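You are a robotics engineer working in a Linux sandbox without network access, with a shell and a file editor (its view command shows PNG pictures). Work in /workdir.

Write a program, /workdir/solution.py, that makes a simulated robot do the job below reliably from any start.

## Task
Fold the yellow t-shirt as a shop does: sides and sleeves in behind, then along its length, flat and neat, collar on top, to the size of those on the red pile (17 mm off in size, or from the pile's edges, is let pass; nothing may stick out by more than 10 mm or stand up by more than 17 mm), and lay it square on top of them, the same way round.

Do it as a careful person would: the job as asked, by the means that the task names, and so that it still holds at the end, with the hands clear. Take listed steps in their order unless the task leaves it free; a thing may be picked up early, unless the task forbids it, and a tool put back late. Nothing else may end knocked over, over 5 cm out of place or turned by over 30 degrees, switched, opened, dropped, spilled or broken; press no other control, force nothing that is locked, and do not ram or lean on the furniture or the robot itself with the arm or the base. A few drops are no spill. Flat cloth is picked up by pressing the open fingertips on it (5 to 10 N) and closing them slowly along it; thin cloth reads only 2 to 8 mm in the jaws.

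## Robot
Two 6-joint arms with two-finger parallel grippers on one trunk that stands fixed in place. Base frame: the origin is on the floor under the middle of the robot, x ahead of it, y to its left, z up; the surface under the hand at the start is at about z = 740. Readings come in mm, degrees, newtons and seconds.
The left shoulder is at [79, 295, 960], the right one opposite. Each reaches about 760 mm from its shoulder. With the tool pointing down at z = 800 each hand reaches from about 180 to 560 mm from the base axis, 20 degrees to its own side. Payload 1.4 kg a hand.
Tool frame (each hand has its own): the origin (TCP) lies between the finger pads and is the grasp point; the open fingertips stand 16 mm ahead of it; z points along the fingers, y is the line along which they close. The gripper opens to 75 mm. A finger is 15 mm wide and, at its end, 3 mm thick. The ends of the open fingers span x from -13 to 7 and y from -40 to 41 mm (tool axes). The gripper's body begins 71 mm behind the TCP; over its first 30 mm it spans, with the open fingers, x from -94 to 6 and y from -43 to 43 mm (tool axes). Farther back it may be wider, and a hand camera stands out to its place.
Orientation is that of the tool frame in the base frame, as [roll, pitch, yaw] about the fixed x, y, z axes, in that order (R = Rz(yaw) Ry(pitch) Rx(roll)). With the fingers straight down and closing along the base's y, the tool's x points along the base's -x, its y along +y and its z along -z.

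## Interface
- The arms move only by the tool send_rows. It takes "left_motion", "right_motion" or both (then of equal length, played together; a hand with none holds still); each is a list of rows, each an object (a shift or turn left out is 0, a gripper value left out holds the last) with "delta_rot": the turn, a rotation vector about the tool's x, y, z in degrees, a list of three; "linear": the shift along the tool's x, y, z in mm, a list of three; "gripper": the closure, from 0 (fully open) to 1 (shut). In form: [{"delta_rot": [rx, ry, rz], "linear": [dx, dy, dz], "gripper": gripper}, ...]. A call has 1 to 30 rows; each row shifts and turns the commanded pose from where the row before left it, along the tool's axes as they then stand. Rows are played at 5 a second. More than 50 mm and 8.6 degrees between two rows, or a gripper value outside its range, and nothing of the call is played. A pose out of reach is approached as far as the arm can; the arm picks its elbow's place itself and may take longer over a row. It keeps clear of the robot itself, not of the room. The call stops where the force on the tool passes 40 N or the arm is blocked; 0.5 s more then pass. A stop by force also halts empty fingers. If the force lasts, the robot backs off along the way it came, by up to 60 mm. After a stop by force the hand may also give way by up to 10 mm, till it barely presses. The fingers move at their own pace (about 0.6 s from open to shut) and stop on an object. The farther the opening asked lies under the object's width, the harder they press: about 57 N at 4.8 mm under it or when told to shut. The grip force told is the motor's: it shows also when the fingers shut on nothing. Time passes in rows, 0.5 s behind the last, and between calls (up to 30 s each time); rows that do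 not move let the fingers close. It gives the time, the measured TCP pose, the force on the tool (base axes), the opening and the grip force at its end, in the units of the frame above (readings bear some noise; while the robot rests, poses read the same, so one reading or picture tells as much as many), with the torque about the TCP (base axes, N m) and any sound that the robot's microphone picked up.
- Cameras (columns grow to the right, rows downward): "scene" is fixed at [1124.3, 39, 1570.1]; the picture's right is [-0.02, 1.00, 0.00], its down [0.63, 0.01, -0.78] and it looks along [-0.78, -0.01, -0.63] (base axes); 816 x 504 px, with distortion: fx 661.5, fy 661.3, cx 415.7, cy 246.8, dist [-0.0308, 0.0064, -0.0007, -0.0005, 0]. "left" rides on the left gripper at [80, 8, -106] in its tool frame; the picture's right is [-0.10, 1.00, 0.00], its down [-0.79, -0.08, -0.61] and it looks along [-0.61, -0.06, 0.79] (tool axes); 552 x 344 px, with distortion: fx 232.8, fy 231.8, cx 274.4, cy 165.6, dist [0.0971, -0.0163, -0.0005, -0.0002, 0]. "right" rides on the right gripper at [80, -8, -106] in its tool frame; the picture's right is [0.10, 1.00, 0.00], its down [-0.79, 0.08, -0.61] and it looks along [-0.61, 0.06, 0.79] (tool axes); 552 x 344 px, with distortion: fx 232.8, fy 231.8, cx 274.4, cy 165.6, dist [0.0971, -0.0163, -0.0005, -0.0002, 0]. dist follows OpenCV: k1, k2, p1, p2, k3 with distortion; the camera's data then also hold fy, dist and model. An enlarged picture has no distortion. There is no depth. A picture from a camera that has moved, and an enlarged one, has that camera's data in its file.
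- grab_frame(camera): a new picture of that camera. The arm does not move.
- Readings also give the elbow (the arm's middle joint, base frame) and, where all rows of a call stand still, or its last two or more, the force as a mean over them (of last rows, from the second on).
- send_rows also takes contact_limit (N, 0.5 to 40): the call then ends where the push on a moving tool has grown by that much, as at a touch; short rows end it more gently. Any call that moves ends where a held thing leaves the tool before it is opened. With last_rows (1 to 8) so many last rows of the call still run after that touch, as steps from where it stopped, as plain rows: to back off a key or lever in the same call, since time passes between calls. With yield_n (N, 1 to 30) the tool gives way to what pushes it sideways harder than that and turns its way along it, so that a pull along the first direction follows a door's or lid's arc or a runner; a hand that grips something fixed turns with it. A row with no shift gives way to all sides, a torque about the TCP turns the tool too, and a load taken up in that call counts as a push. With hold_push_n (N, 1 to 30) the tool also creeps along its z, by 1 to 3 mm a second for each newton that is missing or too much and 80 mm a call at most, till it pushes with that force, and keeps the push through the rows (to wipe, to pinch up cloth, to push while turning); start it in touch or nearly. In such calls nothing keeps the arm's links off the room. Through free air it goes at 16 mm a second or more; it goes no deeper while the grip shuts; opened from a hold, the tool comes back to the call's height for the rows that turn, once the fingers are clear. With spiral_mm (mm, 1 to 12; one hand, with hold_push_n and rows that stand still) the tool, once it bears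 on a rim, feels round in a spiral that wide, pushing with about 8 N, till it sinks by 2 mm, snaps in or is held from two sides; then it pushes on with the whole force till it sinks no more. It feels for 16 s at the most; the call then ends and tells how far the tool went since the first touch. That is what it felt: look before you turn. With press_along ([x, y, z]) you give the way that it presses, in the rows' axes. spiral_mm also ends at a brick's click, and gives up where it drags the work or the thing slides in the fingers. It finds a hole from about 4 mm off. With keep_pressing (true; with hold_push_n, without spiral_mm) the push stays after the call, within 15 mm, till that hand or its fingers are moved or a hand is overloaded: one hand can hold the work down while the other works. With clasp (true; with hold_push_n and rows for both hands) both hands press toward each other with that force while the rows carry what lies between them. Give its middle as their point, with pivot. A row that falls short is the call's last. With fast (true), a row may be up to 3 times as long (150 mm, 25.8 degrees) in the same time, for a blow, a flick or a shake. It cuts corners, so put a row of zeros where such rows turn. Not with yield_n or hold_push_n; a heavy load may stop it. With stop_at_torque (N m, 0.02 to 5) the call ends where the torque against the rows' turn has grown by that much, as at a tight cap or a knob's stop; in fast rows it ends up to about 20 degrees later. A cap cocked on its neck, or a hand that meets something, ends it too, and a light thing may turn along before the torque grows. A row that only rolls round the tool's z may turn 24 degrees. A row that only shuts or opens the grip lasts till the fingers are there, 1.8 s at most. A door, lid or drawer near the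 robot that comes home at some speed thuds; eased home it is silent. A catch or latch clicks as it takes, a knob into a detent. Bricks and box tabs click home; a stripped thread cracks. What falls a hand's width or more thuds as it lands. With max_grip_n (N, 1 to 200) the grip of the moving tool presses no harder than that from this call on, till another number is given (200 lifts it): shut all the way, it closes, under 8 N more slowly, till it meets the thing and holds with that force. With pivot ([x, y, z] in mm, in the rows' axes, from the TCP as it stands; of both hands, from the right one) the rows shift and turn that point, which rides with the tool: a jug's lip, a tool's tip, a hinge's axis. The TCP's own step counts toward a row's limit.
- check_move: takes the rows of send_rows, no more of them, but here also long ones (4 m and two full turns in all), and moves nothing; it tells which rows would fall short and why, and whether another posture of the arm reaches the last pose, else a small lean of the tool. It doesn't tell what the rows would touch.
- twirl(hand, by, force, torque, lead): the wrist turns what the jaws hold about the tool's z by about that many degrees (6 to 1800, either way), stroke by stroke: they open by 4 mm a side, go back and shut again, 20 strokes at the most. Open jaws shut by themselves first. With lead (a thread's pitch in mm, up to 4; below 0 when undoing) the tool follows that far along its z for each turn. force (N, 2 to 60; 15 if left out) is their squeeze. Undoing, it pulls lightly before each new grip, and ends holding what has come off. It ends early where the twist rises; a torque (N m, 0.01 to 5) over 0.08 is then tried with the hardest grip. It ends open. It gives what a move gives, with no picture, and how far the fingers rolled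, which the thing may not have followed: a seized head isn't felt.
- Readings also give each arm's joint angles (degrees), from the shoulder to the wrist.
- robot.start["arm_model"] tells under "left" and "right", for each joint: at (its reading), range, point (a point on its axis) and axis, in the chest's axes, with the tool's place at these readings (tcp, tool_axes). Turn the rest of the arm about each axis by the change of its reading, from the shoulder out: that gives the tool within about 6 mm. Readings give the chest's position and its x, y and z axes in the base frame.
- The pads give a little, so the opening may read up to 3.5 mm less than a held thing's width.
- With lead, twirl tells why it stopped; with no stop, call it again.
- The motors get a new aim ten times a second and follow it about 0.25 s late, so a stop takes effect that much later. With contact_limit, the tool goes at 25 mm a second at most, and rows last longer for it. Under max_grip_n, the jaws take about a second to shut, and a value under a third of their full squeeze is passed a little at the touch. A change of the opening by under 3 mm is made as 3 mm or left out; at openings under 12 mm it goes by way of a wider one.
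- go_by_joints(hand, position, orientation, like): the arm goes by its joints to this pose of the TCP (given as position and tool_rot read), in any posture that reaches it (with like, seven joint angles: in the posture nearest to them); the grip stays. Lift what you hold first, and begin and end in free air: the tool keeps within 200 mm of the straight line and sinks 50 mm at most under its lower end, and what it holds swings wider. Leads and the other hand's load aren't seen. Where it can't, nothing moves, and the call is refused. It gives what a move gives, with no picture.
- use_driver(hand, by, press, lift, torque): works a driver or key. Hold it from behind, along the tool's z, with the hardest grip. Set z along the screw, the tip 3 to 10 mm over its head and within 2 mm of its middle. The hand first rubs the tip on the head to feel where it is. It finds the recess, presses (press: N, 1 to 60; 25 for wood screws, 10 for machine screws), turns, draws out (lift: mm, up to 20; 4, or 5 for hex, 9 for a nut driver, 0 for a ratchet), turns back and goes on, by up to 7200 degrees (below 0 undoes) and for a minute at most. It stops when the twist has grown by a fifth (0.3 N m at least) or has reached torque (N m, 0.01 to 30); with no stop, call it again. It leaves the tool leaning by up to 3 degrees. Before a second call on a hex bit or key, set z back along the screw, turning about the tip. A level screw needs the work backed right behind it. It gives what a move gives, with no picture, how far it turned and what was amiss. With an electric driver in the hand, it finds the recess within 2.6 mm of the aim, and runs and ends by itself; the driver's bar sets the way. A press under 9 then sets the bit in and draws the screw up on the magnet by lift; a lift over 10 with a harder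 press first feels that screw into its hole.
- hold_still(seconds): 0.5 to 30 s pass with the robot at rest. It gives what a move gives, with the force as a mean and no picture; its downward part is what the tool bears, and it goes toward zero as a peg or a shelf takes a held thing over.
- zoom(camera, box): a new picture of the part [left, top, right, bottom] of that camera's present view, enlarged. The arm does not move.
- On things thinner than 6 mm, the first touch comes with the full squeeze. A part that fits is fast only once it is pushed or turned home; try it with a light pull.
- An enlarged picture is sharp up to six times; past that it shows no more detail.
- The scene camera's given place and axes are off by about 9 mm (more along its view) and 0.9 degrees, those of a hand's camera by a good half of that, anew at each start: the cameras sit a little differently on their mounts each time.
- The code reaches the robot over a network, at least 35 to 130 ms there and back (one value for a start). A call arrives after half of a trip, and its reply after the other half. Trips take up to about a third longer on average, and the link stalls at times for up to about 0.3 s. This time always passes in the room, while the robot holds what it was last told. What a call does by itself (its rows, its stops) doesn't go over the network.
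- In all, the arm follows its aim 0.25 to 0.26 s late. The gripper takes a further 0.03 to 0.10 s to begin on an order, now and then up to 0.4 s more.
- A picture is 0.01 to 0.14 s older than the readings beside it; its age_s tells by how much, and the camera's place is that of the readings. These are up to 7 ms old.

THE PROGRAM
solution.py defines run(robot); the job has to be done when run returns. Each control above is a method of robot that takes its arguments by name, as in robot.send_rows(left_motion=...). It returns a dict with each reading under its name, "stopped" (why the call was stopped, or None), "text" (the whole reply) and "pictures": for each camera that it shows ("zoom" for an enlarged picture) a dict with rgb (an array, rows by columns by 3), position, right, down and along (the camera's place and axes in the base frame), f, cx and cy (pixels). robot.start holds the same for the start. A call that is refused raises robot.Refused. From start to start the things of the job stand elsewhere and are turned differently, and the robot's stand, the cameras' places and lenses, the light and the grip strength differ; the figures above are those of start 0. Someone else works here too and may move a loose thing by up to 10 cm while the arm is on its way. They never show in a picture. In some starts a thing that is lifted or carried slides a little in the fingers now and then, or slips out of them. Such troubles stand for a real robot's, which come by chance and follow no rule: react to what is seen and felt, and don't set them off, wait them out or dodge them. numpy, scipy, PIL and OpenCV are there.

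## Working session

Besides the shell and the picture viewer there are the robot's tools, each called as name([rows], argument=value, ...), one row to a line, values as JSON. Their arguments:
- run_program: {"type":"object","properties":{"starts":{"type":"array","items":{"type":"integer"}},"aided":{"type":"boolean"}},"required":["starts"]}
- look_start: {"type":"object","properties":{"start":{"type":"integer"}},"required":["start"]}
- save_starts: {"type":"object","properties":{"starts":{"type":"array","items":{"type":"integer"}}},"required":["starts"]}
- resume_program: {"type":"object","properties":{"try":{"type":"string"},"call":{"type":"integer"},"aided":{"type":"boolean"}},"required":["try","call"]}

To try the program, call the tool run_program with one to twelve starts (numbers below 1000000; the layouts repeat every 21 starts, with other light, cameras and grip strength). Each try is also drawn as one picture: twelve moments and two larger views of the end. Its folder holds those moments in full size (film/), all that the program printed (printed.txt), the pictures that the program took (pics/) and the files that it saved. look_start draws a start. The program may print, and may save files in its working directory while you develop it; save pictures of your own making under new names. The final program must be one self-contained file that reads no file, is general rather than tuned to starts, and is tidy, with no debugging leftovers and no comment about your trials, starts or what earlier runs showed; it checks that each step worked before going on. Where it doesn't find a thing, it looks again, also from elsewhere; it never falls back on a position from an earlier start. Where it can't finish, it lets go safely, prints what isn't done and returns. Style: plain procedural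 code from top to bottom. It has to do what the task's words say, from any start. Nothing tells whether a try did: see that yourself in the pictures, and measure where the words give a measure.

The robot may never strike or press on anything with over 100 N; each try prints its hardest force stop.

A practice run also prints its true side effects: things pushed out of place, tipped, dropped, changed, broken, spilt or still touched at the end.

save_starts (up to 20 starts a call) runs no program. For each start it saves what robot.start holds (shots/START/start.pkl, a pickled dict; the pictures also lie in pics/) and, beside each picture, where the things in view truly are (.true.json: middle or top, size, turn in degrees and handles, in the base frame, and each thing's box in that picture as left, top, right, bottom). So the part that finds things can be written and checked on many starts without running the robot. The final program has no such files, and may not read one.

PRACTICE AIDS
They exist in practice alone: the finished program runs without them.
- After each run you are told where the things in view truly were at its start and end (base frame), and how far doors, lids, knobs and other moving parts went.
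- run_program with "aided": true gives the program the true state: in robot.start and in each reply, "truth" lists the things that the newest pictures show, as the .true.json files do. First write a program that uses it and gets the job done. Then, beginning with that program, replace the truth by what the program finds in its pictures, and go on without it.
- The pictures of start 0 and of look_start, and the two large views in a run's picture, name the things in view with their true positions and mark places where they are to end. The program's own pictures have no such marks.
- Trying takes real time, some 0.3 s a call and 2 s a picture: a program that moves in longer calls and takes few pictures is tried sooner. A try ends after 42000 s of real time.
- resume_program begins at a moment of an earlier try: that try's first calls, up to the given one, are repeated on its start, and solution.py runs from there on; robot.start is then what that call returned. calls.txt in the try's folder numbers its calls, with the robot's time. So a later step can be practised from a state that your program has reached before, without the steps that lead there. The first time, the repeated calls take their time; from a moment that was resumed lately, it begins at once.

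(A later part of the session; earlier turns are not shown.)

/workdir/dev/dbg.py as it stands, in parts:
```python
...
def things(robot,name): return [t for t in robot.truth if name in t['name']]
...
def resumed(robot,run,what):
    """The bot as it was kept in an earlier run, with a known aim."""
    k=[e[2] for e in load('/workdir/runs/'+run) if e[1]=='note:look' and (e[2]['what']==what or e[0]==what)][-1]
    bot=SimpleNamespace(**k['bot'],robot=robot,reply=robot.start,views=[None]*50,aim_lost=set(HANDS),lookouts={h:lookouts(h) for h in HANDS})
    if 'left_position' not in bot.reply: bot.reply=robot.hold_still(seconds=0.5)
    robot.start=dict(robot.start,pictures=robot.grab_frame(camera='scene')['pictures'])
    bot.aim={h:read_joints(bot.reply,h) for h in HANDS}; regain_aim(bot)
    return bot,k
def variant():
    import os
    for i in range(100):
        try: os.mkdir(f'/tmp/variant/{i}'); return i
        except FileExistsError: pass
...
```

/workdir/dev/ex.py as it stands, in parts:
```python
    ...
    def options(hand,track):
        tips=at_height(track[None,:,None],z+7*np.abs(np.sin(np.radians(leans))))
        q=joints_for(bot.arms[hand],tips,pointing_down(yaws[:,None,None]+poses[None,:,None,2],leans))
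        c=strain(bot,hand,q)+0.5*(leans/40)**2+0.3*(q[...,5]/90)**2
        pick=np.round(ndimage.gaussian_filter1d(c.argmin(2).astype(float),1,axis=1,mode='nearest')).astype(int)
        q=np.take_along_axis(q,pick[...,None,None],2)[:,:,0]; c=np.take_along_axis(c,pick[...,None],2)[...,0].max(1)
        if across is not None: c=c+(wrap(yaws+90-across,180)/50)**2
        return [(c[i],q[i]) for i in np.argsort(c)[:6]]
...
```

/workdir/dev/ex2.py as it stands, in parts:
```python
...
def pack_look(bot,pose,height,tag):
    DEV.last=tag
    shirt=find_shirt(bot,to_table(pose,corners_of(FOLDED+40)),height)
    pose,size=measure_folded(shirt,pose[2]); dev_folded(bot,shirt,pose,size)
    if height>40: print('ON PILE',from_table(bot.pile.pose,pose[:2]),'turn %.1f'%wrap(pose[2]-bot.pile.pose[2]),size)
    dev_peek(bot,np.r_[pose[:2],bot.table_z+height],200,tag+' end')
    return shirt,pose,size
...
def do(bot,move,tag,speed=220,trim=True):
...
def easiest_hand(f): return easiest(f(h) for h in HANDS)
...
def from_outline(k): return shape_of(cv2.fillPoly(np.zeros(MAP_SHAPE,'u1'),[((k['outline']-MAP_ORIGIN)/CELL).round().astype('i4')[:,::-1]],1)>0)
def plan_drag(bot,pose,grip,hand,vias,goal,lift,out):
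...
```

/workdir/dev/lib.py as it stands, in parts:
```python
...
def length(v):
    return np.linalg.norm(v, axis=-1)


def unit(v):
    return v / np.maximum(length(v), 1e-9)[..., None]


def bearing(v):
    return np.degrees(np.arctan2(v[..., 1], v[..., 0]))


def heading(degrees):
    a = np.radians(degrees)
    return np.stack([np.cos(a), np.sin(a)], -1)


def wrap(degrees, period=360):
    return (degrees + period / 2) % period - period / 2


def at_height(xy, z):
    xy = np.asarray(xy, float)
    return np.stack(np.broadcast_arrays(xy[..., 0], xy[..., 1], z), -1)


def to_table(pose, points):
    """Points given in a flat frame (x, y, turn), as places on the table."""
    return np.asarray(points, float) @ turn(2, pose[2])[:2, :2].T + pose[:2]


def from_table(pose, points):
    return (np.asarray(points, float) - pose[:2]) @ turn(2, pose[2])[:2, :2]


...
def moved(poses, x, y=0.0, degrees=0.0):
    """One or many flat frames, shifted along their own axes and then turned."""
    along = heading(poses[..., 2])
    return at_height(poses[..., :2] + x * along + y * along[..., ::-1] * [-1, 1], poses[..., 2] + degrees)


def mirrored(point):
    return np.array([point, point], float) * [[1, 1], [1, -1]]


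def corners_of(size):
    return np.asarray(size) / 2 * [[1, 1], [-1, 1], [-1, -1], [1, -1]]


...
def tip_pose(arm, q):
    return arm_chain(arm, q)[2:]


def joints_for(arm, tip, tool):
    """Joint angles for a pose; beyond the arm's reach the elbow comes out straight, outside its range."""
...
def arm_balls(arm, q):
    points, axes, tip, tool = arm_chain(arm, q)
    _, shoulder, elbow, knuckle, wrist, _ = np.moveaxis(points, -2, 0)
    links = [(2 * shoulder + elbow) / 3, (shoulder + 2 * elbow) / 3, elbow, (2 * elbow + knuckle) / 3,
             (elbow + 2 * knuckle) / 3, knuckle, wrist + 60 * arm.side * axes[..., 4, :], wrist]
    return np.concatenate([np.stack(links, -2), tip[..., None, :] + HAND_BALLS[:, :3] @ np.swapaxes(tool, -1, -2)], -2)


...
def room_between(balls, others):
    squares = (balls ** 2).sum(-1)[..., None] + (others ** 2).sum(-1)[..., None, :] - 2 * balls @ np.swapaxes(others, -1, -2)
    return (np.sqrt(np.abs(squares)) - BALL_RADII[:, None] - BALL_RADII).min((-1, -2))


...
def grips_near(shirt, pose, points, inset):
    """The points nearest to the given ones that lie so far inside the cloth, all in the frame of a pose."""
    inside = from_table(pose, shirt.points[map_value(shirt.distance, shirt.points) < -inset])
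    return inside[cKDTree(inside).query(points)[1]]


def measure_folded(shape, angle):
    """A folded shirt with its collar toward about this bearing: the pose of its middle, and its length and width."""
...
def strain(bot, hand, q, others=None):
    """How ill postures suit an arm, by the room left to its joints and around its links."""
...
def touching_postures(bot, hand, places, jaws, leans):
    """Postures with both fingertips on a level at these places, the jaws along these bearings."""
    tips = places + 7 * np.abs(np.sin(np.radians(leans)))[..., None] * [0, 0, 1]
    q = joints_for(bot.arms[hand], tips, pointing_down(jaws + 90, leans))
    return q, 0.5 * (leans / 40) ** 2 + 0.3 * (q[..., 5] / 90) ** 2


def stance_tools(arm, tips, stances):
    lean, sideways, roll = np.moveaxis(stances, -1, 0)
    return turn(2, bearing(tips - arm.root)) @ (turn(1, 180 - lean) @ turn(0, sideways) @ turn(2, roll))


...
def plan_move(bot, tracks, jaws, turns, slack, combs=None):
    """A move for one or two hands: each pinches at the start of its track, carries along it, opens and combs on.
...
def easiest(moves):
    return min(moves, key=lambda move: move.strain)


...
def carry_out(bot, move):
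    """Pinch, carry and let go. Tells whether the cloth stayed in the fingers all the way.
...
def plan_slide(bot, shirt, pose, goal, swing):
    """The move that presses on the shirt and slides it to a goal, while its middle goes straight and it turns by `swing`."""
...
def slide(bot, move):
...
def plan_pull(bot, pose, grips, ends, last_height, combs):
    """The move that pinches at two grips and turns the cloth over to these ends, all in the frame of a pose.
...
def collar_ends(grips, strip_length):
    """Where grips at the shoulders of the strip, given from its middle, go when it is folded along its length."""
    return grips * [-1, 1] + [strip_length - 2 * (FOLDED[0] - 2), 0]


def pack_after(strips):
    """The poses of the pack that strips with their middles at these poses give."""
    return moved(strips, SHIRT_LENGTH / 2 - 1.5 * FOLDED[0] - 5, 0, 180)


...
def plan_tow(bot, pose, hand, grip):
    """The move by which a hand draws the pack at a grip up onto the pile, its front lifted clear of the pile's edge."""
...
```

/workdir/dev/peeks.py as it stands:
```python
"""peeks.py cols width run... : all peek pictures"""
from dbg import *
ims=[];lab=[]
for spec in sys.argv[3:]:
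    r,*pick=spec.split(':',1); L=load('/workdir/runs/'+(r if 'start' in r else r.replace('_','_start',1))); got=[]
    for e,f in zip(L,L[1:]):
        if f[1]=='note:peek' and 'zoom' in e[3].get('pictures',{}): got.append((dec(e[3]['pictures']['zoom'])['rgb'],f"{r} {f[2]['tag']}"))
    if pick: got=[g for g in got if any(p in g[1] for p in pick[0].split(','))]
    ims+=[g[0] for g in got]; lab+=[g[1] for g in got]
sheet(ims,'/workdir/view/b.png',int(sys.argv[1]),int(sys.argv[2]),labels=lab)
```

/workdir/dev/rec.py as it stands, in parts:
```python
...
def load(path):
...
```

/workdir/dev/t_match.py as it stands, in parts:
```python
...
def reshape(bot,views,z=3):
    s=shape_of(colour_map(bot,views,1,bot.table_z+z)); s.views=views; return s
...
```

View /workdir/view/c.png

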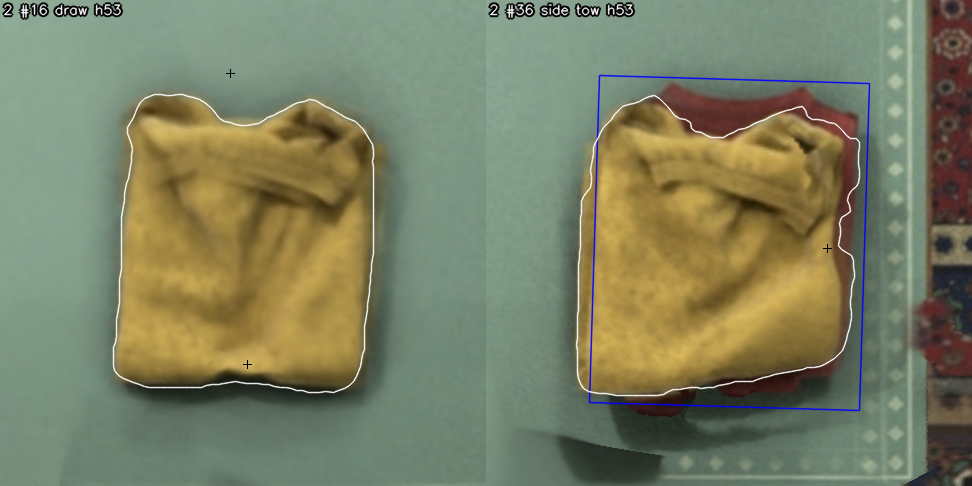

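View /workdir/view/b.png

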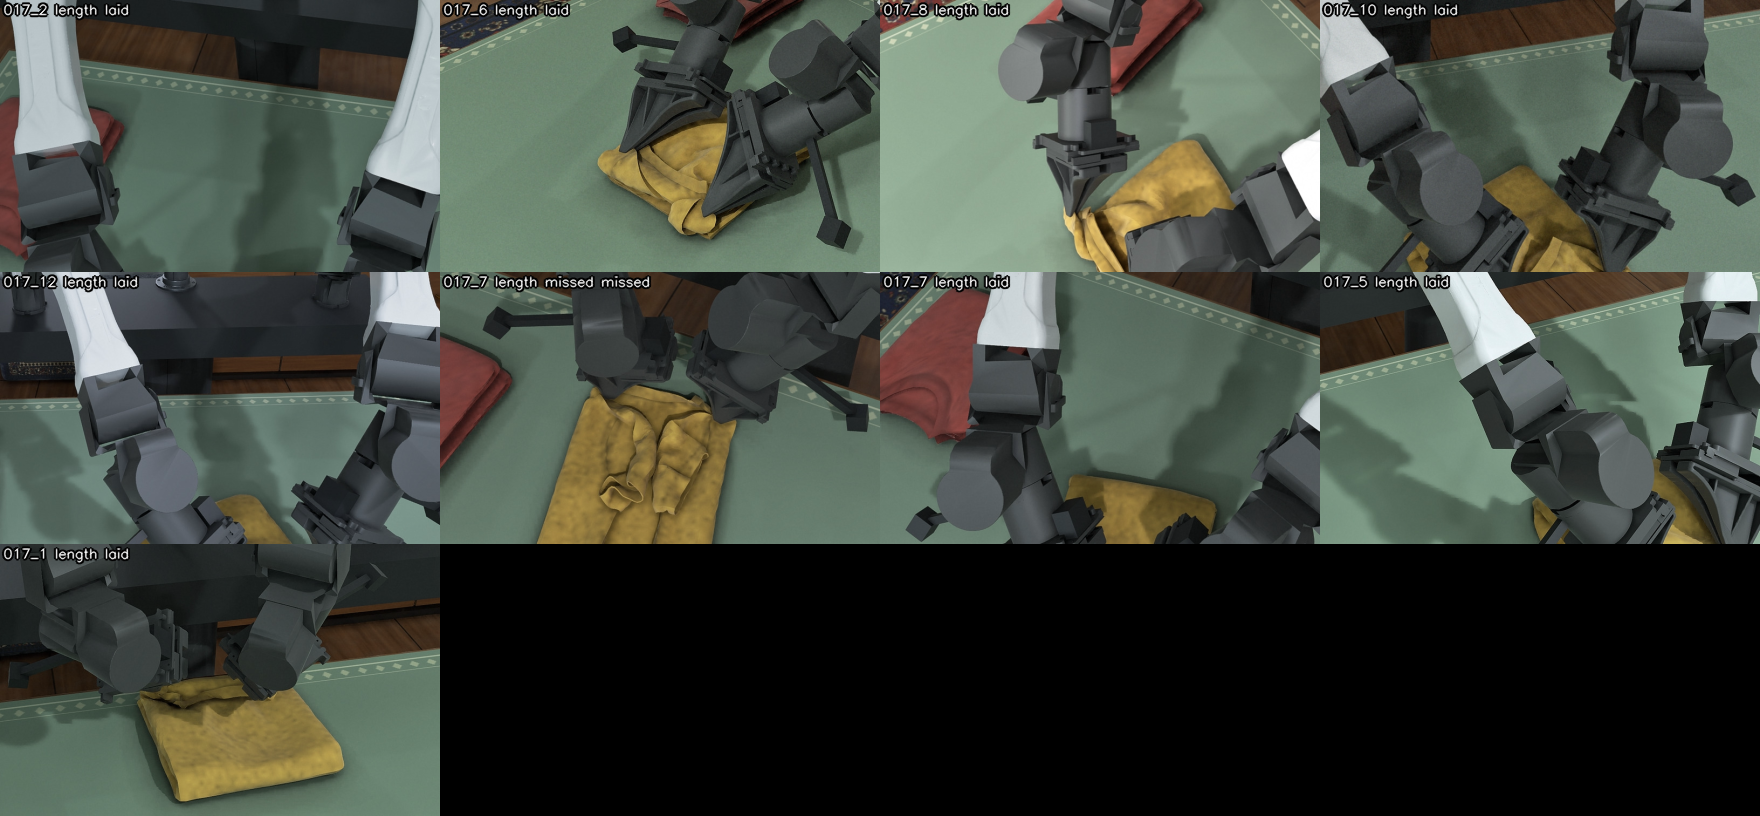

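```bash
cd /workdir/dev; cat >> ex2.py <<'EOF'
def length_fold(bot,shirt,pose,size,y=53,inset=13,opening=26,comb=(20,-4),last=26,extra=0,tag='length'):
    grips=grips_near(shirt,pose,mirrored([size[0]/2,y]),inset); print('grips',grips-[size[0]/2,0])
    move=plan_pull(bot,pose,grips,collar_ends(grips,size[0])-[extra,0],last,[comb]*2); move.kind,move.opening,move.trim=tag,opening,onto_marks
    DEV.peeks=True; ok=carry_out(bot,move); DEV.peeks=False
    return pack_look(bot,pack_after(pose),12,tag)
def stage(bot,shirt,pose,goal,tag='stage'):
    move=plan_slide(bot,shirt,pose,goal,wrap(goal[2]-pose[2])); slide(bot,move); print('goal',goal)
    return pack_look(bot,goal,12,tag)
def tow(bot,shirt,pose,size,gx,lift,tag,over=8):
    grip=grips_near(shirt,pose,np.array([[gx+(FOLDED[0]-size[0])/2,-size[1]/2]]),15)[0]; print('grip',grip)
    goal=moved(bot.pile.pose,0,-over); out=unit(grip-[-14,0])
    do(bot,easiest_hand(lambda h:plan_drag(bot,pose,grip,h,[],goal,lift,out)),tag)
    return pack_look(bot,bot.pile.pose,54,tag)
EOF
cat > x6.py <<'EOF'
import os; os.environ["OPENBLAS_NUM_THREADS"]="1"
import sys; sys.path.insert(0,'/workdir/dev')
from ex2 import *
@guarded
def run(robot):
    v=variant(); bot,k=resumed(robot,'017_start2',154); pile=bot.pile; shirt=from_outline(k)
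    pose,size=measure_folded(shirt,-174)
    shirt,pose,size=length_fold(bot,shirt,pose,size)
    shirt,pose,size=stage(bot,shirt,pose,moved(pile.pose,110,250))
    tow(bot,shirt,pose,size,-40,80,'tow40')
EOF
cp x6.py ../solution.py; rm -rf /tmp/variant; mkdir /tmp/variant
cat > t_x6.py <<'EOF'
from ex2 import *
k=[e[2] for e in load('/workdir/runs/017_start2') if e[1]=='note:look' and e[0]==154][-1]
bot=SimpleNamespace(**k['bot']); shirt=from_outline(k); pose,size=measure_folded(shirt,-174); print(pose,size)
for y in (53,62,78):
    grips=grips_near(shirt,pose,mirrored([size[0]/2,y]),13); print('grips',grips-[size[0]/2,0])
    move=plan_pull(bot,pose,grips,collar_ends(grips,size[0]),26,[(20,-4)]*2); print(move.strain,room_between(*[arm_balls(bot.arms[h],move.paths[h]) for h in HANDS]))
    for h in HANDS: print(h,tip_pose(bot.arms[h],move.paths[h][[0,4,-3]])[1][:,:,2]*10)
EOF
./py t_x6.py
```

```text
[ 492.    49.7 -173.7] [428.4 176.3]
grips [[-16.6  40.2]
 [-14.3 -48.6]]
1.1745875602703575 [46.  60.5 58.2 53.9 53.2 52.8 50.5 47.8 46.8 46.2 45.5]
left [[ 0.7 -6.4 -7.7]
 [ 4.5 -5.9 -6.6]
 [ 5.5 -5.1 -6.6]]
right [[-0.6  5.7 -8.2]
 [ 3.4  6.6 -6.6]
 [ 5.6  6.8 -4.7]]
grips [[-23.4  51. ]
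 [-16.8 -52.4]]
1.3971878040378596 [41.4 52.8 61.9 64.8 63.9 63.2 58.2 55.3 58.1 59.  57.8]
left [[ 0.7 -6.4 -7.7]
 [ 4.6 -5.9 -6.6]
 [ 5.5 -5.1 -6.6]]
right [[ 0.3  4.7 -8.8]
 [ 3.5  6.6 -6.6]
 [ 5.7  6.7 -4.7]]
grips [[-29.8  65.8]
 [-24.3 -65.6]]
1.681044207036929 [46.3 57.7 64.1 73.4 78.6 79.4 73.6 66.  63.6 62.1 61.8]
left [[ 1.6 -5.5 -8.2]
 [ 4.7 -5.8 -6.7]
 [ 5.6 -5.  -6.6]]
right [[-1.   3.3 -9.4]
 [ 2.1  5.4 -8.1]
 [ 4.5  6.  -6.6]]
```

resume_program(try="017_start2", call=154, aided=true)

```text
start 2: the program ran to its end; ended at 264 s after 51 calls; force stops 0; side effects: none; picture: runs/022_start2/film.png
truly, at the start (base frame, mm): yellow t-shirt middle [394.0, 143.0, 772.0], its own corners (two of the hem, then the upper outer ends) [[329.0, 145.0, 741.0], [366.0, 137.0, 741.0], [422.0, 50.0, 741.0], [341.0, 220.0, 741.0]], the middle of its top edge [491.0, 130.0, 741.0], 22% lying open; folded red t-shirt middle [426.0, -261.0, 771.0], turned -92.0 degrees; folded red t-shirt middle [425.0, -260.0, 750.0], turned -95.0 degrees
truly, at the end (base frame, mm): yellow t-shirt middle [435.0, -219.0, 789.0], its own corners (two of the hem, then the upper outer ends) [[529.0, -139.0, 764.0], [565.0, -199.0, 793.0], [454.0, -237.0, 801.0], [440.0, -202.0, 788.0]], the middle of its top edge [519.0, -261.0, 785.0], 30% lying open; folded red t-shirt middle [426.0, -261.0, 771.0], turned -92.0 degrees; folded red t-shirt middle [425.0, -260.0, 750.0], turned -95.0 degrees
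```

```bash
cd /workdir/dev; grep -hv "^  #" ../runs/022_start2/printed.txt | cut -c1-200 | head -60; ./py peeks.py 5 360 022_2;  ./py show2.py 022 "length,stage,tow40" cols=4 res=0.7
```

```text
wall start 09:19:38
grips [[-16.6  40.2]
 [-14.3 -48.6]]
MOVE length strain 1.2 cost 0.0  right [300.  -12.  743.9]->[708.4  33.3 765.9] jaws [-173.7 -175.9] lean [35. 62.] left [288.   76.  744.4]->[700.8 121.8 765.9] jaws [6.3 2.2] lean [40.  48.4] 
   got right [-2.5 -6.8 -2.1] w1.1 left [ 0.   3.5 -1.1] w2.5 
   lost right [-363.6  -45.4   56.2] w0.0 left [-365.6  -37.3   59.6] w2.5 stopped in row 4 (right hand): the held thing left the tool; the commanded pose is now the measured one
time_s: 211.4
left_position: [329.7, 87.4, 841.9]
left_tool_rot: [156.2, 43.9, 81.5]
left_force: [0.3, -0.2, 0.4]
left_ft_torque: [0.02, 0.0, 0.0]
left_gripper_width: 2.5
left_grip_force: 10.1
left_joint angles: [31.2, 2.4, 0.0, 149.4, -14.9, 64.6, -47.4]
left_elbow: [87.1, 283.9, 1224.1]
right_position: [337.3, -10.1, 845.0]
right_tool_rot: [-168.5, 36.0, -79.1]
right_force: [-0.2, 0.7, 0.9]
righ
LOOK #18 after length t=31min area 37156 views 5 {'centre': [597.0, 65.0, 755.0], 'top_z': 800.0} 
FOLDED [605.1  62.6   7.7] [209.5 185.3] out 3.9 in -13.9 ('neck', array([68. , 11.5]))
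MOVE slide strain 0.4 cost 0.0 [540.1 -11.7  -1.7] left [598.9  63.7 747.1]->[534.2  -9.6 746.9] jaws [67.7 58.3] lean [27.5 25. ] 
   slid left [ 4.3 -3.1  3.2] w74.9 
goal [540.1 -11.7 358.3]
LOOK #29 after stage t=33min area 36700 views 5 {'centre': [543.0, -8.0, 754.0], 'top_z': 798.0} 
FOLDED [550.  -10.  357.8] [207.8 182.4] out 3.6 in -11.4 ('neck', array([68.7,  7.6]))
grip [-33.2 -75.3]
model angles [357.8 357.3 355.5 354.1 352.9 352.  351.2 350.6 350.3 350.2 350.  350. ]
model angles [357.8 357.3 355.5 354.1 352.9 352.  351.2 350.6 350.3 350.2 350.  350. ]
MOVE drag strain 0.3 cost 0.0  right [514.  -84.  741.1]->[ 388.  -337.8  796. ] jaws [73.5 68.6] lean [10. 15.] 
   got right [1.8 6.2 2.6] w5.4 
   at 2 [ 494.  -119.3  802.4] [-0.6  1.  -2.4] twist -4.9 w 3.6 [([529.0, -47.0, 762.0], -13.6), ([426.0, -261.0, 771.0], -92.0), ([425.0, -260.0, 750.0], -95.0)]
   at 5 [ 443.9 -221.   847.8] [-0.7  0.2 -2.4] twist -2.3 w 3.6 [([479.0, -142.0, 780.0], -23.0), ([426.0, -261.0, 771.0], -92.0), ([425.0, -260.0, 750.0], -95.0)]
   at 6 [ 429.4 -253.1  857. ] [1.6 1.8 0.9] twist -6.2 w 3.6 [([465.0, -167.0, 789.0], -26.6), ([426.0, -261.0, 771.0], -92.0), ([425.0, -260.0, 750.0], -95.0)]
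   at 11 [ 393.5 -329.7  799.2] [3.7 1.8 3.2] twist -4.8 w 3.6 [([436.0, -219.0, 790.0], -26.8), ([426.0, -261.0, 771.0], -92.0), ([425.0, -260.0, 750.0], -95.0)]
   trimmed [ 1.1 -0.3 -0.6]
LOOK #50 after tow40 t=38min area 41152 views 5 {'centre': [435.0, -219.0, 789.0], 'top_z': 824.0} [[426.0, -261.0, 771.0], [425.0, -260.0, 750.0]]
FOLDED [ 459.4 -234.3  386.6] [223.  221.5] out 17.5 in -69.3 ('neck', array([ 41.4, -50.6]))
ON PILE [35.9 25.1] turn 28.3 [223.  221.5]
cpu 7.484171677 09:31:58
                                                                                                                                                                                                        
```

View /workdir/view/b.png

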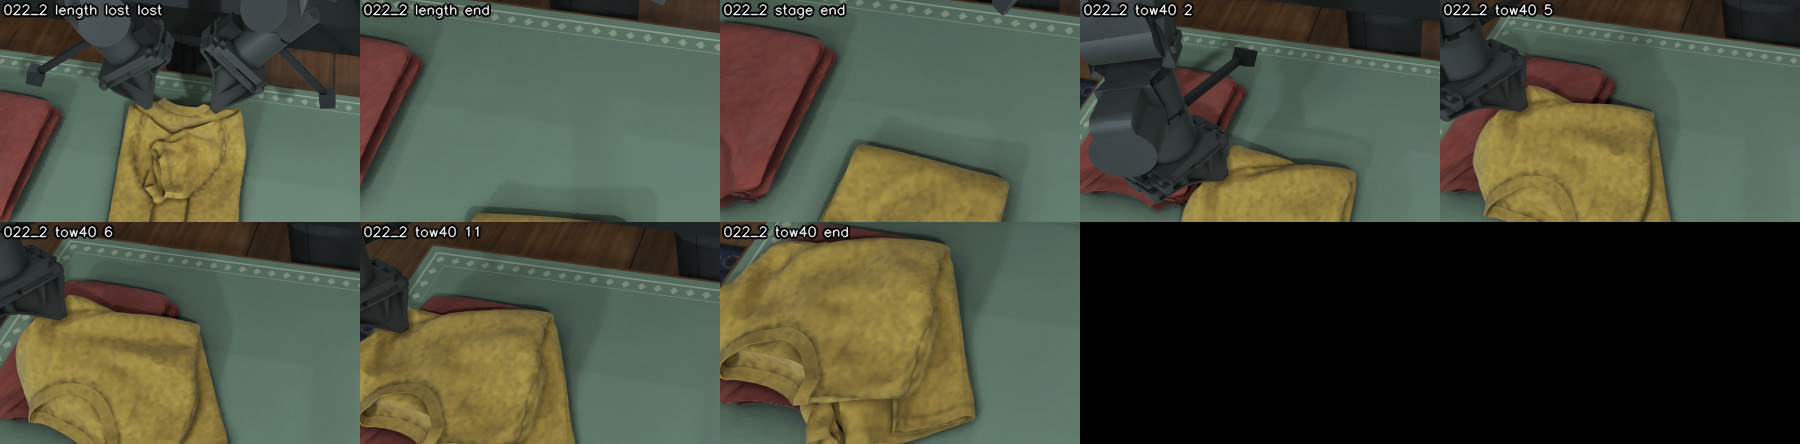

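View /workdir/view/a.png

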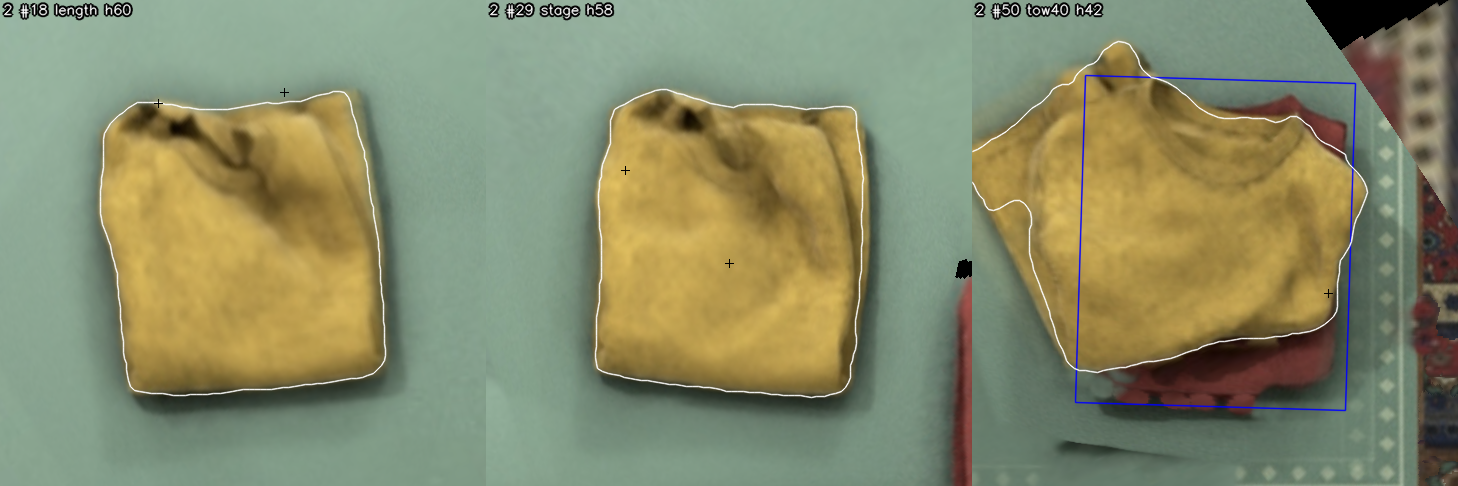

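```bash
cd /workdir/dev; cat >> ex2.py <<'EOF'
def flip_hand(bot,hand,tips,jaws,flips,slack,others):
    arm=bot.arms[hand]; heights=tips[:,2]-tips[[0,-1],2].max()
    miss,leans=(x.ravel() for x in np.meshgrid(np.arange(0,360,10.0),PINCH_LEANS))
    q0,cost0=touching_postures(bot,hand,tips[0],jaws+miss,leans)
    cost0=cost0+(wrap(miss,180)/slack[0])**2+strain(bot,hand,q0,None if others is None else others[0])
    tips,others=tips[1:],None if others is None else others[1:]
    tools=stance_tools(arm,tips[:,None],STANCES); q=joints_for(arm,tips[:,None],tools)
    base=strain(bot,hand,q,None if others is None else others[:,None])
    w=np.r_[heading(jaws),0]; a=np.radians(flips[1:,None]); want=-np.cos(a)*w+np.sin(a)*[0,0,1]; results=[]
    for group in [(np.sign(q0[:,5])==s)&(np.sign(leans+1)==t) for s in (1,-1) for t in (1,-1)]:
        i=np.argmin(cost0+1000*~group); start=q0[i]; first=tip_pose(arm,start)[1]
        off=np.degrees(np.arccos(np.clip(((tools@(first.T@-w))*want[:,None]).sum(-1),-1,1)))
        costs=base+(off/slack[1])**2; kept=np.argsort(costs,1)[:,:200]
        total,last,links=cost0[i:i+1],start[None],[]
        for postures,cost,keep in zip(q,costs,kept):
            steps=total+(((postures[keep,None]-last)/40)**2).sum(-1); links.append(steps.argmin(1)); total,last=steps.min(1)+cost[keep],postures[keep]
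        chosen=[total.argmin()]
        for link in links[:0:-1]: chosen.insert(0,link[chosen[0]])
        idx=kept[np.arange(len(tips)),chosen]; results.append((total.min(),start,STANCES[idx],off[np.arange(len(tips)),idx]))
    tot,start,stances,off=min(results,key=lambda r:r[0])
    rough,smooth=(joints_for(arm,tips,stance_tools(arm,tips,s)) for s in (stances,ndimage.gaussian_filter1d(stances,0.8,axis=0,mode="nearest")))
    path=np.vstack([start,np.where(strain(bot,hand,smooth,others)[:,None]<UNFIT-3,smooth,rough)])
    return path,off
def plan_flip(bot,pose,grips,ends,last,outs,verbose=True):
    starts,ends=to_table(pose,grips),to_table(pose,ends); way=unit((ends-starts).mean(0)); hands=HANDS if starts[0,1]>starts[1,1] else HANDS[::-1]
    tracks={}
    for h,s,e,o in zip(hands,starts,ends,(unit(starts[0]-starts[1]),unit(starts[1]-starts[0]))):
        t=arc(s,e,bot.table_z,last); tracks[h]=np.vstack([t,t[-1]+np.outer([0.5,1],np.r_[outs[0]*o+outs[1]*way,outs[2]])])
    flips=np.r_[0,20,50,85,115,140,160,170,170,170,170]; balls=dict.fromkeys(HANDS); paths={}; offs={}
    for h in list(tracks)*2:
        paths[h],offs[h]=flip_hand(bot,h,tracks[h],bearing(way),flips,(30,35),balls[OTHER[h]]); balls[h]=arm_balls(bot.arms[h],paths[h])
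    total=sum(strain(bot,h,paths[h],balls[OTHER[h]]).max() for h in paths)
    if verbose:
        for h in HANDS:
            T=tip_pose(bot.arms[h],paths[h])[1]; print(h,'off',offs[h],'J6',paths[h][:,5],'\n  fingers',T[[0,4,-3],:,2]*10,'d',(T[-3]@T[0].T@np.r_[-way,0])*10)
        print('strain',total,room_between(*balls.values()))
    return SimpleNamespace(paths=paths,strain=total,opening=32.,speeds=220.,follows=np.eye(2)-2*np.outer(way,way),trim=onto_marks,kind='length')
EOF
cat > t_x6.py <<'EOF'
from ex2 import *
for run,n,a in (('017_start2',154,-174),('017_start6',166,-177)):
    k=[e[2] for e in load('/workdir/runs/'+run) if e[1]=='note:look' and e[0]==n][-1]
    bot=SimpleNamespace(**k['bot']); shirt=from_outline(k); pose,size=measure_folded(shirt,a); print(pose,size)
    grips=grips_near(shirt,pose,mirrored(size/2-[12,0]),16); print(grips-[size[0]/2,0])
    plan_flip(bot,pose,grips,collar_ends(grips,size[0]),30,(30,0,10))
EOF
./py t_x6.py
```

```text
[ 492.    49.7 -173.7] [428.4 176.3]
[[-36.9  74.6]
 [-31.8 -78.9]]
left off [10.4 25.3 33.8 26.4 18.8  7.4 14.9 14.7 14.4 14.1] J6 [-48.5 -35.6 -13.4  17.1  46.3  70.1  87.6  93.8  94.6  94.4  94.3] 
  fingers [[ 0.6 -5.7 -8.2]
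 [ 2.6 -7.9 -5.5]
 [ 3.7 -4.5 -8.1]] d [9.1 0.2 4.1]
right off [20.5 29.1 34.1 25.3 17.5 18.5 28.4 38.7 38.3 37.9] J6 [-48.7 -31.8 -14.3  18.7  52.7  77.6  91.8  94.1  89.6  87.2  87. ] 
  fingers [[-0.2  1.7 -9.8]
 [ 1.8  7.9 -5.8]
 [ 6.   3.8 -7. ]] d [6.7 2.5 7. ]
strain 0.7335621842186156 [ 49.3 115.6 174.1 207.6 218.3 183.5 130.9 105.1  87.8 104.9 127.6]
[ 526.8   -0.9 -177.1] [431.9 179.8]
[[-35.3  72.1]
 [-29.  -80.4]]
left off [12.4 26.3 33.8 26.3 18.9 18.7 28.5 22.4 28.4 28.3] J6 [-49.9 -30.6  -8.3  22.   52.8  77.5  92.1  99.8 104.4 100.2  97. ] 
  fingers [[ 0.3 -5.7 -8.2]
 [ 2.8 -7.7 -5.8]
 [ 5.3 -5.3 -6.6]] d [8.2 1.1 5.6]
right off [24.6 31.9 34.4 23.9 15.4 18.3 33.2 33.3 33.4 33.6] J6 [-53.8 -31.7 -14.   19.1  53.   78.   93.5 100.4 101.9 102.  101.9] 
  fingers [[-0.1  1.7 -9.8]
 [ 2.7  7.6 -5.8]
 [ 6.6  2.4 -7.1]] d [ 7.3 -0.1  6.8]
strain 2.223373623835414 [ 48.4 116.7 177.7 207.4 216.3 155.3 109.3  79.8  69.5  93.2 118.8]
```

```bash
cd /workdir/dev; cat >> ex2.py <<'EOF'
def flip_fold(bot,shirt,pose,size,inset=16,last=30,outs=(30,0,10),extra=0,opening=32,tag='length'):
    grips=grips_near(shirt,pose,mirrored(size/2-[12,0]),inset); print('grips',grips-[size[0]/2,0])
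    move=plan_flip(bot,pose,grips,collar_ends(grips,size[0])-[extra,0],last,outs); move.opening=opening
    old=move.trim
    def trim(bot,marks):
        for h in HANDS: bot.robot.grab_frame(camera=h)
        return old(bot,marks)
    move.trim=trim; DEV.peeks=True; ok=carry_out(bot,move); DEV.peeks=False
    return pack_look(bot,pack_after(pose),12,tag)
def corner_tow(bot,shirt,pose,size,tag='tow'):
    grip=grips_near(shirt,pose,np.array([-size/2]),17)[0]; print('grip',grip)
    move=easiest_hand(lambda h:plan_tow(bot,pose,h,grip)); n=len(next(iter(move.paths.values())))-2; move.cuts=[0,n-9,n-7,n-5,n-1]
    do(bot,move,tag,240); return pack_look(bot,bot.pile.pose,54,tag)
def slide_on_pile(bot,shirt,pose,tag='pile slide',level=8):
    z=bot.table_z; bot.table_z=bot.pile.top+level
    move=plan_slide(bot,shirt,pose,bot.pile.pose,wrap(bot.pile.pose[2]-pose[2])); bot.table_z=z
    slide(bot,move); r=pack_look(bot,bot.pile.pose,54,tag); print(things(bot.robot,'red')); return r
EOF
cat > x6.py <<'EOF'
import os; os.environ["OPENBLAS_NUM_THREADS"]="1"
import sys; sys.path.insert(0,'/workdir/dev')
from ex2 import *
@guarded
def run(robot):
    v=variant(); bot,k=resumed(robot,'017_start2',154); pile=bot.pile; shirt=from_outline(k)
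    pose,size=measure_folded(shirt,-174)
    shirt,pose,size=flip_fold(bot,shirt,pose,size)
    shirt,pose,size=corner_tow(bot,shirt,pose,size)
    shirt,pose,size=slide_on_pile(bot,shirt,pose)
EOF
cp x6.py ../solution.py; rm -rf /tmp/variant; mkdir /tmp/variant
```

```text
(no output)
```

resume_program(try="017_start2", call=154, aided=true)

```text
start 2: the program ran to its end; ended at 261 s after 50 calls; force stops 0; side effects: none; picture: runs/023_start2/film.png
truly, at the start (base frame, mm): yellow t-shirt middle [394.0, 143.0, 772.0], its own corners (two of the hem, then the upper outer ends) [[329.0, 145.0, 741.0], [366.0, 137.0, 741.0], [422.0, 50.0, 741.0], [341.0, 220.0, 741.0]], the middle of its top edge [491.0, 130.0, 741.0], 22% lying open; folded red t-shirt middle [426.0, -261.0, 771.0], turned -92.0 degrees; folded red t-shirt middle [425.0, -260.0, 750.0], turned -95.0 degrees
truly, at the end (base frame, mm): yellow t-shirt middle [418.0, -239.0, 790.0], its own corners (two of the hem, then the upper outer ends) [[501.0, -201.0, 793.0], [514.0, -246.0, 798.0], [490.0, -304.0, 786.0], [370.0, -137.0, 742.0]], the middle of its top edge [524.0, -227.0, 798.0], 30% lying open; folded red t-shirt middle [426.0, -261.0, 771.0], turned -92.0 degrees
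```

```bash
cd /workdir/dev; grep -hv "^  #" ../runs/023_start2/printed.txt | cut -c1-200 | tail -n +11 | head -60; ./py peeks.py 5 360 023_2;  ./py show2.py 023 "length,tow,pile slide" cols=4 res=0.7
```

```text
 [ 6.   3.8 -7. ]] d [6.7 2.5 7. ]
strain 0.7335621842186156 [ 49.3 115.6 174.1 207.6 218.3 183.5 130.9 105.1  87.8 104.9 127.6]
MOVE length strain 0.7 cost 0.0  right [324.  -44.  741.1]->[692.   -3.2 769.9] jaws [-173.7   20.2] lean [10.  45.2] left [302.  108.  743.9]->[680.1 149.9 769.9] jaws [   6.3 -178.5] lean [35.  35.5
   got right [ 2.5 -1.4  0.4] w2.9 left [3.2 2.8 0.4] w3.2 
   laid right [-1.8 -2.1 -0.3] w2.5 left [-2.5  3.   0.1] w2.5 
   trim {'right': array([0.6, 0.3, 0.3]), 'left': array([ 0.2, -0.8, -0.1])} {'right': array([-0.6, -0.3, -0.3]), 'left': array([-0.2,  0.8,  0.1])}
   trimmed {'right': array([-0.6, -0.3, -0.3]), 'left': array([-0.2,  0.8,  0.1])}
LOOK #17 after length t=4min area 44380 views 5 {'centre': [605.0, 60.0, 754.0], 'top_z': 793.0} 
FOLDED [605.7  56.2   2. ] [203.5 244.5] out 14.7 in -31.4 ('neck', array([75.2, 25.2]))
grip [-76.4 -75.6]
MOVE tow strain 6.0 cost 0.0  right [532.  -22.  743.2]->[ 347.1 -328.9  796. ] jaws [56.7 53.9] lean [28.  0.] {'grip': array([-76.4, -75.6]), 'bend': array([ 576.3, -175.1]), 'cost': np.float64(5.55
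   got right [0.2 5.9 1.2] w4.3 
   at 5 [ 547.3 -191.3  824.8] [ 1.6 -1.3 -1.6] twist 26.6 w 4.3 [([564.0, -114.0, 765.0], 45.0), ([426.0, -261.0, 771.0], -92.0), ([425.0, -260.0, 750.0], -95.0)]
   at 7 [ 471.1 -241.2  847.1] [ 2.9  0.8 -1.5] twist 12.4 w 4.3 [([511.0, -171.0, 779.0], 30.7), ([426.0, -261.0, 771.0], -92.0), ([425.0, -260.0, 750.0], -95.0)]
   at 9 [ 394.  -292.6  872.7] [3.3 1.5 0.8] twist 3.7 w 4.3 [([443.0, -219.0, 805.0], 10.4), ([426.0, -261.0, 771.0], -92.0), ([425.0, -260.0, 750.0], -95.0)]
   at 13 [ 351.7 -321.6  799.8] [4.1 1.5 3.8] twist -2.0 w 4.3 [([418.0, -236.0, 791.0], 9.2), ([426.0, -261.0, 771.0], -92.0), ([425.0, -260.0, 750.0], -95.0)]
   trimmed [ 0.8  0.5 -1.2]
LOOK #38 after tow t=9min area 44444 views 5 {'centre': [417.0, -236.0, 791.0], 'top_z': 818.0} [[426.0, -261.0, 771.0], [425.0, -260.0, 750.0]]
FOLDED [ 424.6 -238.1  366.1] [218.  219.5] out 13.8 in -23.1 ('neck', array([100.5,   4.5]))
ON PILE [ 1.2 20.3] turn 7.8 [218.  219.5]
MOVE slide strain 1.3 cost 0.0 [ 422.8 -258.4  358.3] left [ 423.5 -237.6  798.7]->[ 421.8 -257.7  798.9] jaws [51.1 43.3] lean [42.5 45. ] 
   slid left [-5.4  4.6 -9.3] w74.9 
LOOK #49 after pile slide t=10min area 42716 views 5 {'centre': [418.0, -239.0, 790.0], 'top_z': 818.0} [[426.0, -261.0, 771.0]]
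FOLDED [ 425.7 -245.7  364.3] [219.4 210.9] out 8.5 in -22.2 ('neck', array([99.4, 11.3]))
ON PILE [ 2.6 12.7] turn 6.0 [219.4 210.9]
[{'name': 'folded red t-shirt', 'centre': [426.0, -261.0, 771.0], 'size': [189.0, 229.0, 21.0], 'yaw': -92.0, 'tilt': 0, 'foot_top_z': [761.0, 782.0]}]
cpu 6.803622825 09:47:59
                                                                                                                                                                                                        
```

View /workdir/view/b.png

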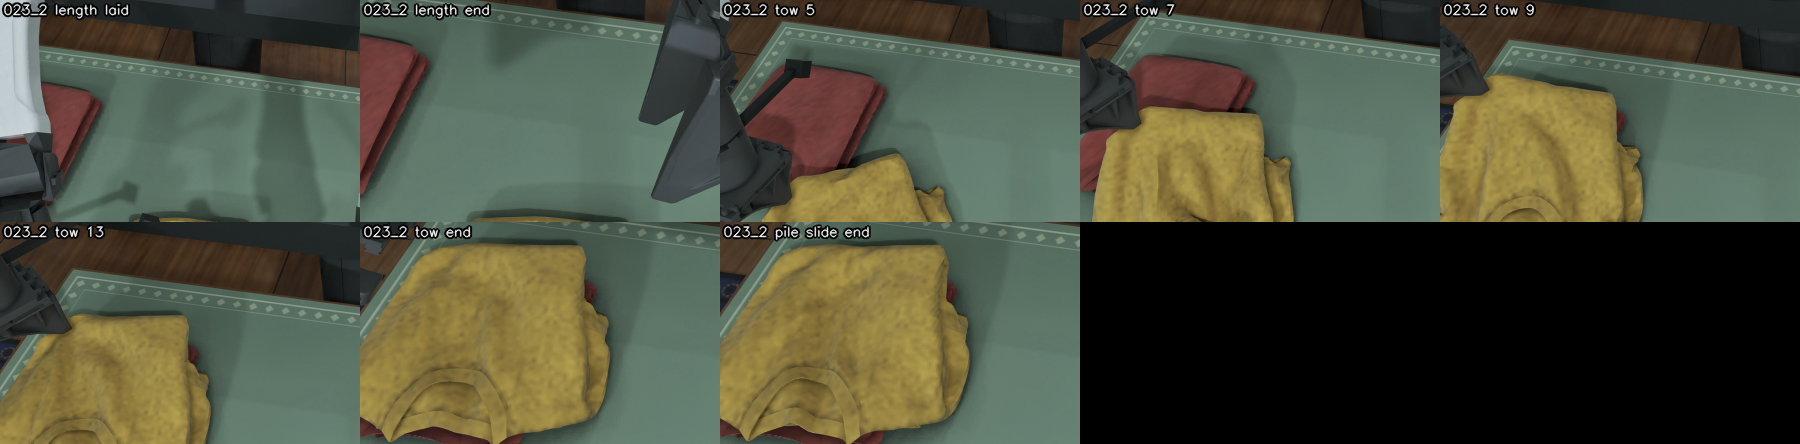

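View /workdir/view/a.png

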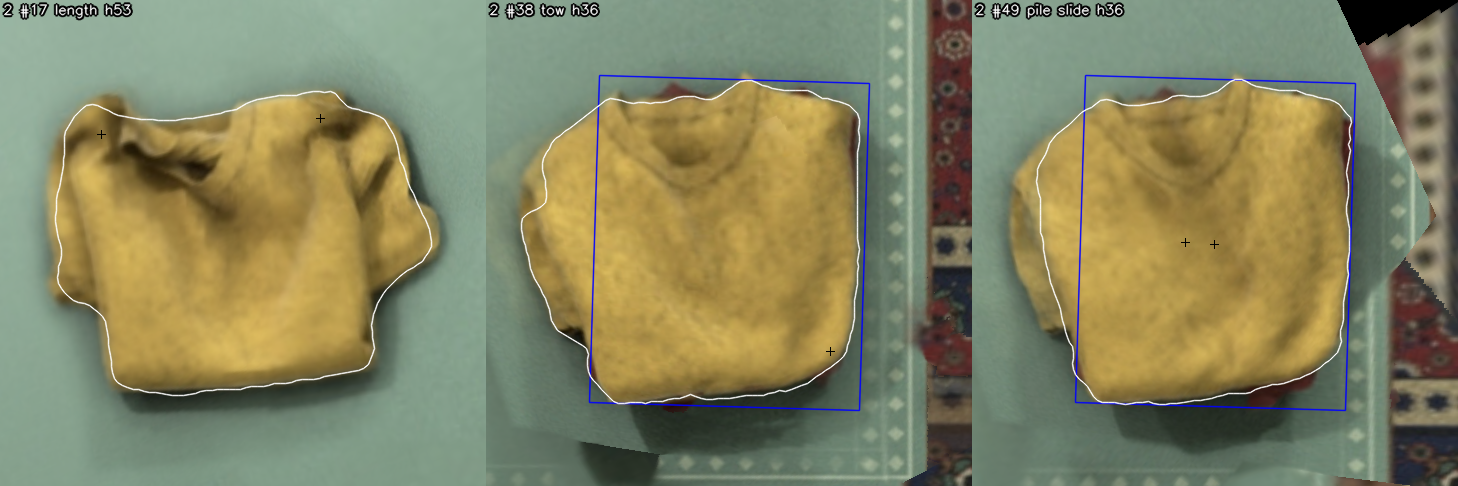

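```bash
cd /workdir/dev; cat >> ex2.py <<'EOF'
def plain_fold(bot,shirt,pose,size,inset=15,opening=32,comb=(0,0),last=28,extra=0,tag='length',y=None):
    grips=grips_near(shirt,pose,mirrored(size/2-[12,0] if y is None else [size[0]/2,y]),inset); print('grips',grips-[size[0]/2,0])
    move=plan_pull(bot,pose,grips,collar_ends(grips,size[0])-[extra,0],last,[comb]*2); move.kind,move.opening,move.trim=tag,opening,onto_marks
    ok=carry_out(bot,move)
    return pack_look(bot,pack_after(pose),12,tag)
def by_fold(pose,size): return moved(pose,(FOLDED[0]-size[0])/2),np.r_[FOLDED[0],size[1]]
def short_tow(bot,shirt,pose,size,short=(50,-8,-5),tag='tow'):
    pose,size=by_fold(pose,size); grip=grips_near(shirt,pose,np.array([-size/2]),16)[0]; print('grip',grip)
    real=bot.pile.pose; bot.pile.pose=moved(real,*short)
    move=easiest_hand(lambda h:plan_tow(bot,pose,h,grip)); bot.pile.pose=real; n=len(next(iter(move.paths.values())))-2; move.cuts=[0,n-7,n-5,n-1]
    do(bot,move,tag,240); return pack_look(bot,moved(real,*short),54,tag)
def draw(bot,shirt,pose,size,short=2,tag='draw',r=85):
    pose,size=by_fold(pose,size); corners=corners_of(size); wanted=from_table(pose,to_table(moved(bot.pile.pose,short),corners))-corners
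    pulls=np.mgrid[-100:30:2,-70:71:2].reshape(2,-1).T.astype(float); options=[]
    for grip in grips_near(shirt,pose,np.array([[-size[0]/2,y] for y in np.linspace(-1,1,13)*size[1]/2]),15):
        g=grip-[-12,0]; turns=(g[0]*pulls[:,1]-g[1]*pulls[:,0])/(r**2+length(g)**2)
        left=wanted-pulls[:,None]-turns[:,None,None]*((corners-grip)[:,::-1]*[-1,1])
        errors=np.sqrt((left**2).sum(-1).mean(1))+1000*(unit(pulls)@unit(g)<0.3); b=errors.argmin(); options.append((errors[b],grip,pulls[b],np.degrees(turns[b])))
    error,grip,pull,swing=min(options,key=lambda o:o[0]); print('draw',grip,pull,'swing %.1f'%swing,'left %.1f'%error)
    start,end=to_table(pose,[grip,grip+pull]); share=np.array([0,0,0.3,0.7,1,1])
    track=at_height(start+share[:,None]*(end-start),bot.pile.top+np.array([0,16,26,26,20,14]))
    move=easiest(plan_move(bot,{h:track},{h:pose[2]+bearing(grip*[1,0.6])},swing*share,(35,10)) for h in HANDS)
    move.kind,move.follows,move.speeds,move.trim=tag,np.eye(2),120,onto_marks
    carry_out(bot,move); r=pack_look(bot,bot.pile.pose,54,tag); print(things(bot.robot,'red')); return r
EOF
cat > x6.py <<'EOF'
import os; os.environ["OPENBLAS_NUM_THREADS"]="1"
import sys; sys.path.insert(0,'/workdir/dev')
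from ex2 import *
@guarded
def run(robot):
    v=variant(); bot,k=resumed(robot,'017_start2',154); pile=bot.pile; shirt=from_outline(k)
    pose,size=measure_folded(shirt,-174)
    shirt,pose,size=plain_fold(bot,shirt,pose,size,**[dict(comb=(0,3)),dict(comb=(14,-2),inset=19,opening=36,y=56)][v])
    shirt,pose,size=short_tow(bot,shirt,pose,size)
    shirt,pose,size=draw(bot,shirt,pose,size)
EOF
cp x6.py ../solution.py; rm -rf /tmp/variant; mkdir /tmp/variant
```

```text
(no output)
```

resume_program(try="017_start2", call=154, aided=true)

```text
start 2: the program ran to its end; ended at 263 s after 46 calls; force stops 0; side effects: none; picture: runs/024_start2/film.png
truly, at the start (base frame, mm): yellow t-shirt middle [394.0, 143.0, 772.0], its own corners (two of the hem, then the upper outer ends) [[329.0, 145.0, 741.0], [366.0, 137.0, 741.0], [422.0, 50.0, 741.0], [341.0, 220.0, 741.0]], the middle of its top edge [491.0, 130.0, 741.0], 22% lying open; folded red t-shirt middle [426.0, -261.0, 771.0], turned -92.0 degrees; folded red t-shirt middle [425.0, -260.0, 750.0], turned -95.0 degrees
truly, at the end (base frame, mm): yellow t-shirt middle [432.0, -261.0, 796.0], its own corners (two of the hem, then the upper outer ends) [[512.0, -248.0, 801.0], [497.0, -300.0, 791.0], [498.0, -266.0, 786.0], [451.0, -201.0, 791.0]], the middle of its top edge [531.0, -266.0, 783.0], 26% lying open; folded red t-shirt middle [426.0, -261.0, 771.0], turned -92.0 degrees; folded red t-shirt middle [425.0, -260.0, 750.0], turned -95.0 degrees
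```

resume_program(try="017_start2", call=154, aided=true)

```text
start 2: the program ran to its end; ended at 267 s after 47 calls; force stops 0; side effects: none; picture: runs/025_start2/film.png
truly, at the start (base frame, mm): yellow t-shirt middle [394.0, 143.0, 772.0], its own corners (two of the hem, then the upper outer ends) [[329.0, 145.0, 741.0], [366.0, 137.0, 741.0], [422.0, 50.0, 741.0], [341.0, 220.0, 741.0]], the middle of its top edge [491.0, 130.0, 741.0], 22% lying open; folded red t-shirt middle [426.0, -261.0, 771.0], turned -92.0 degrees; folded red t-shirt middle [425.0, -260.0, 750.0], turned -95.0 degrees
truly, at the end (base frame, mm): yellow t-shirt middle [440.0, -263.0, 799.0], its own corners (two of the hem, then the upper outer ends) [[520.0, -242.0, 790.0], [506.0, -294.0, 795.0], [389.0, -276.0, 807.0], [492.0, -283.0, 786.0]], the middle of its top edge [542.0, -273.0, 785.0], 22% lying open; folded red t-shirt middle [417.0, -263.0, 771.0], turned -94.0 degrees; folded red t-shirt middle [424.0, -260.0, 750.0], turned -95.0 degrees
```

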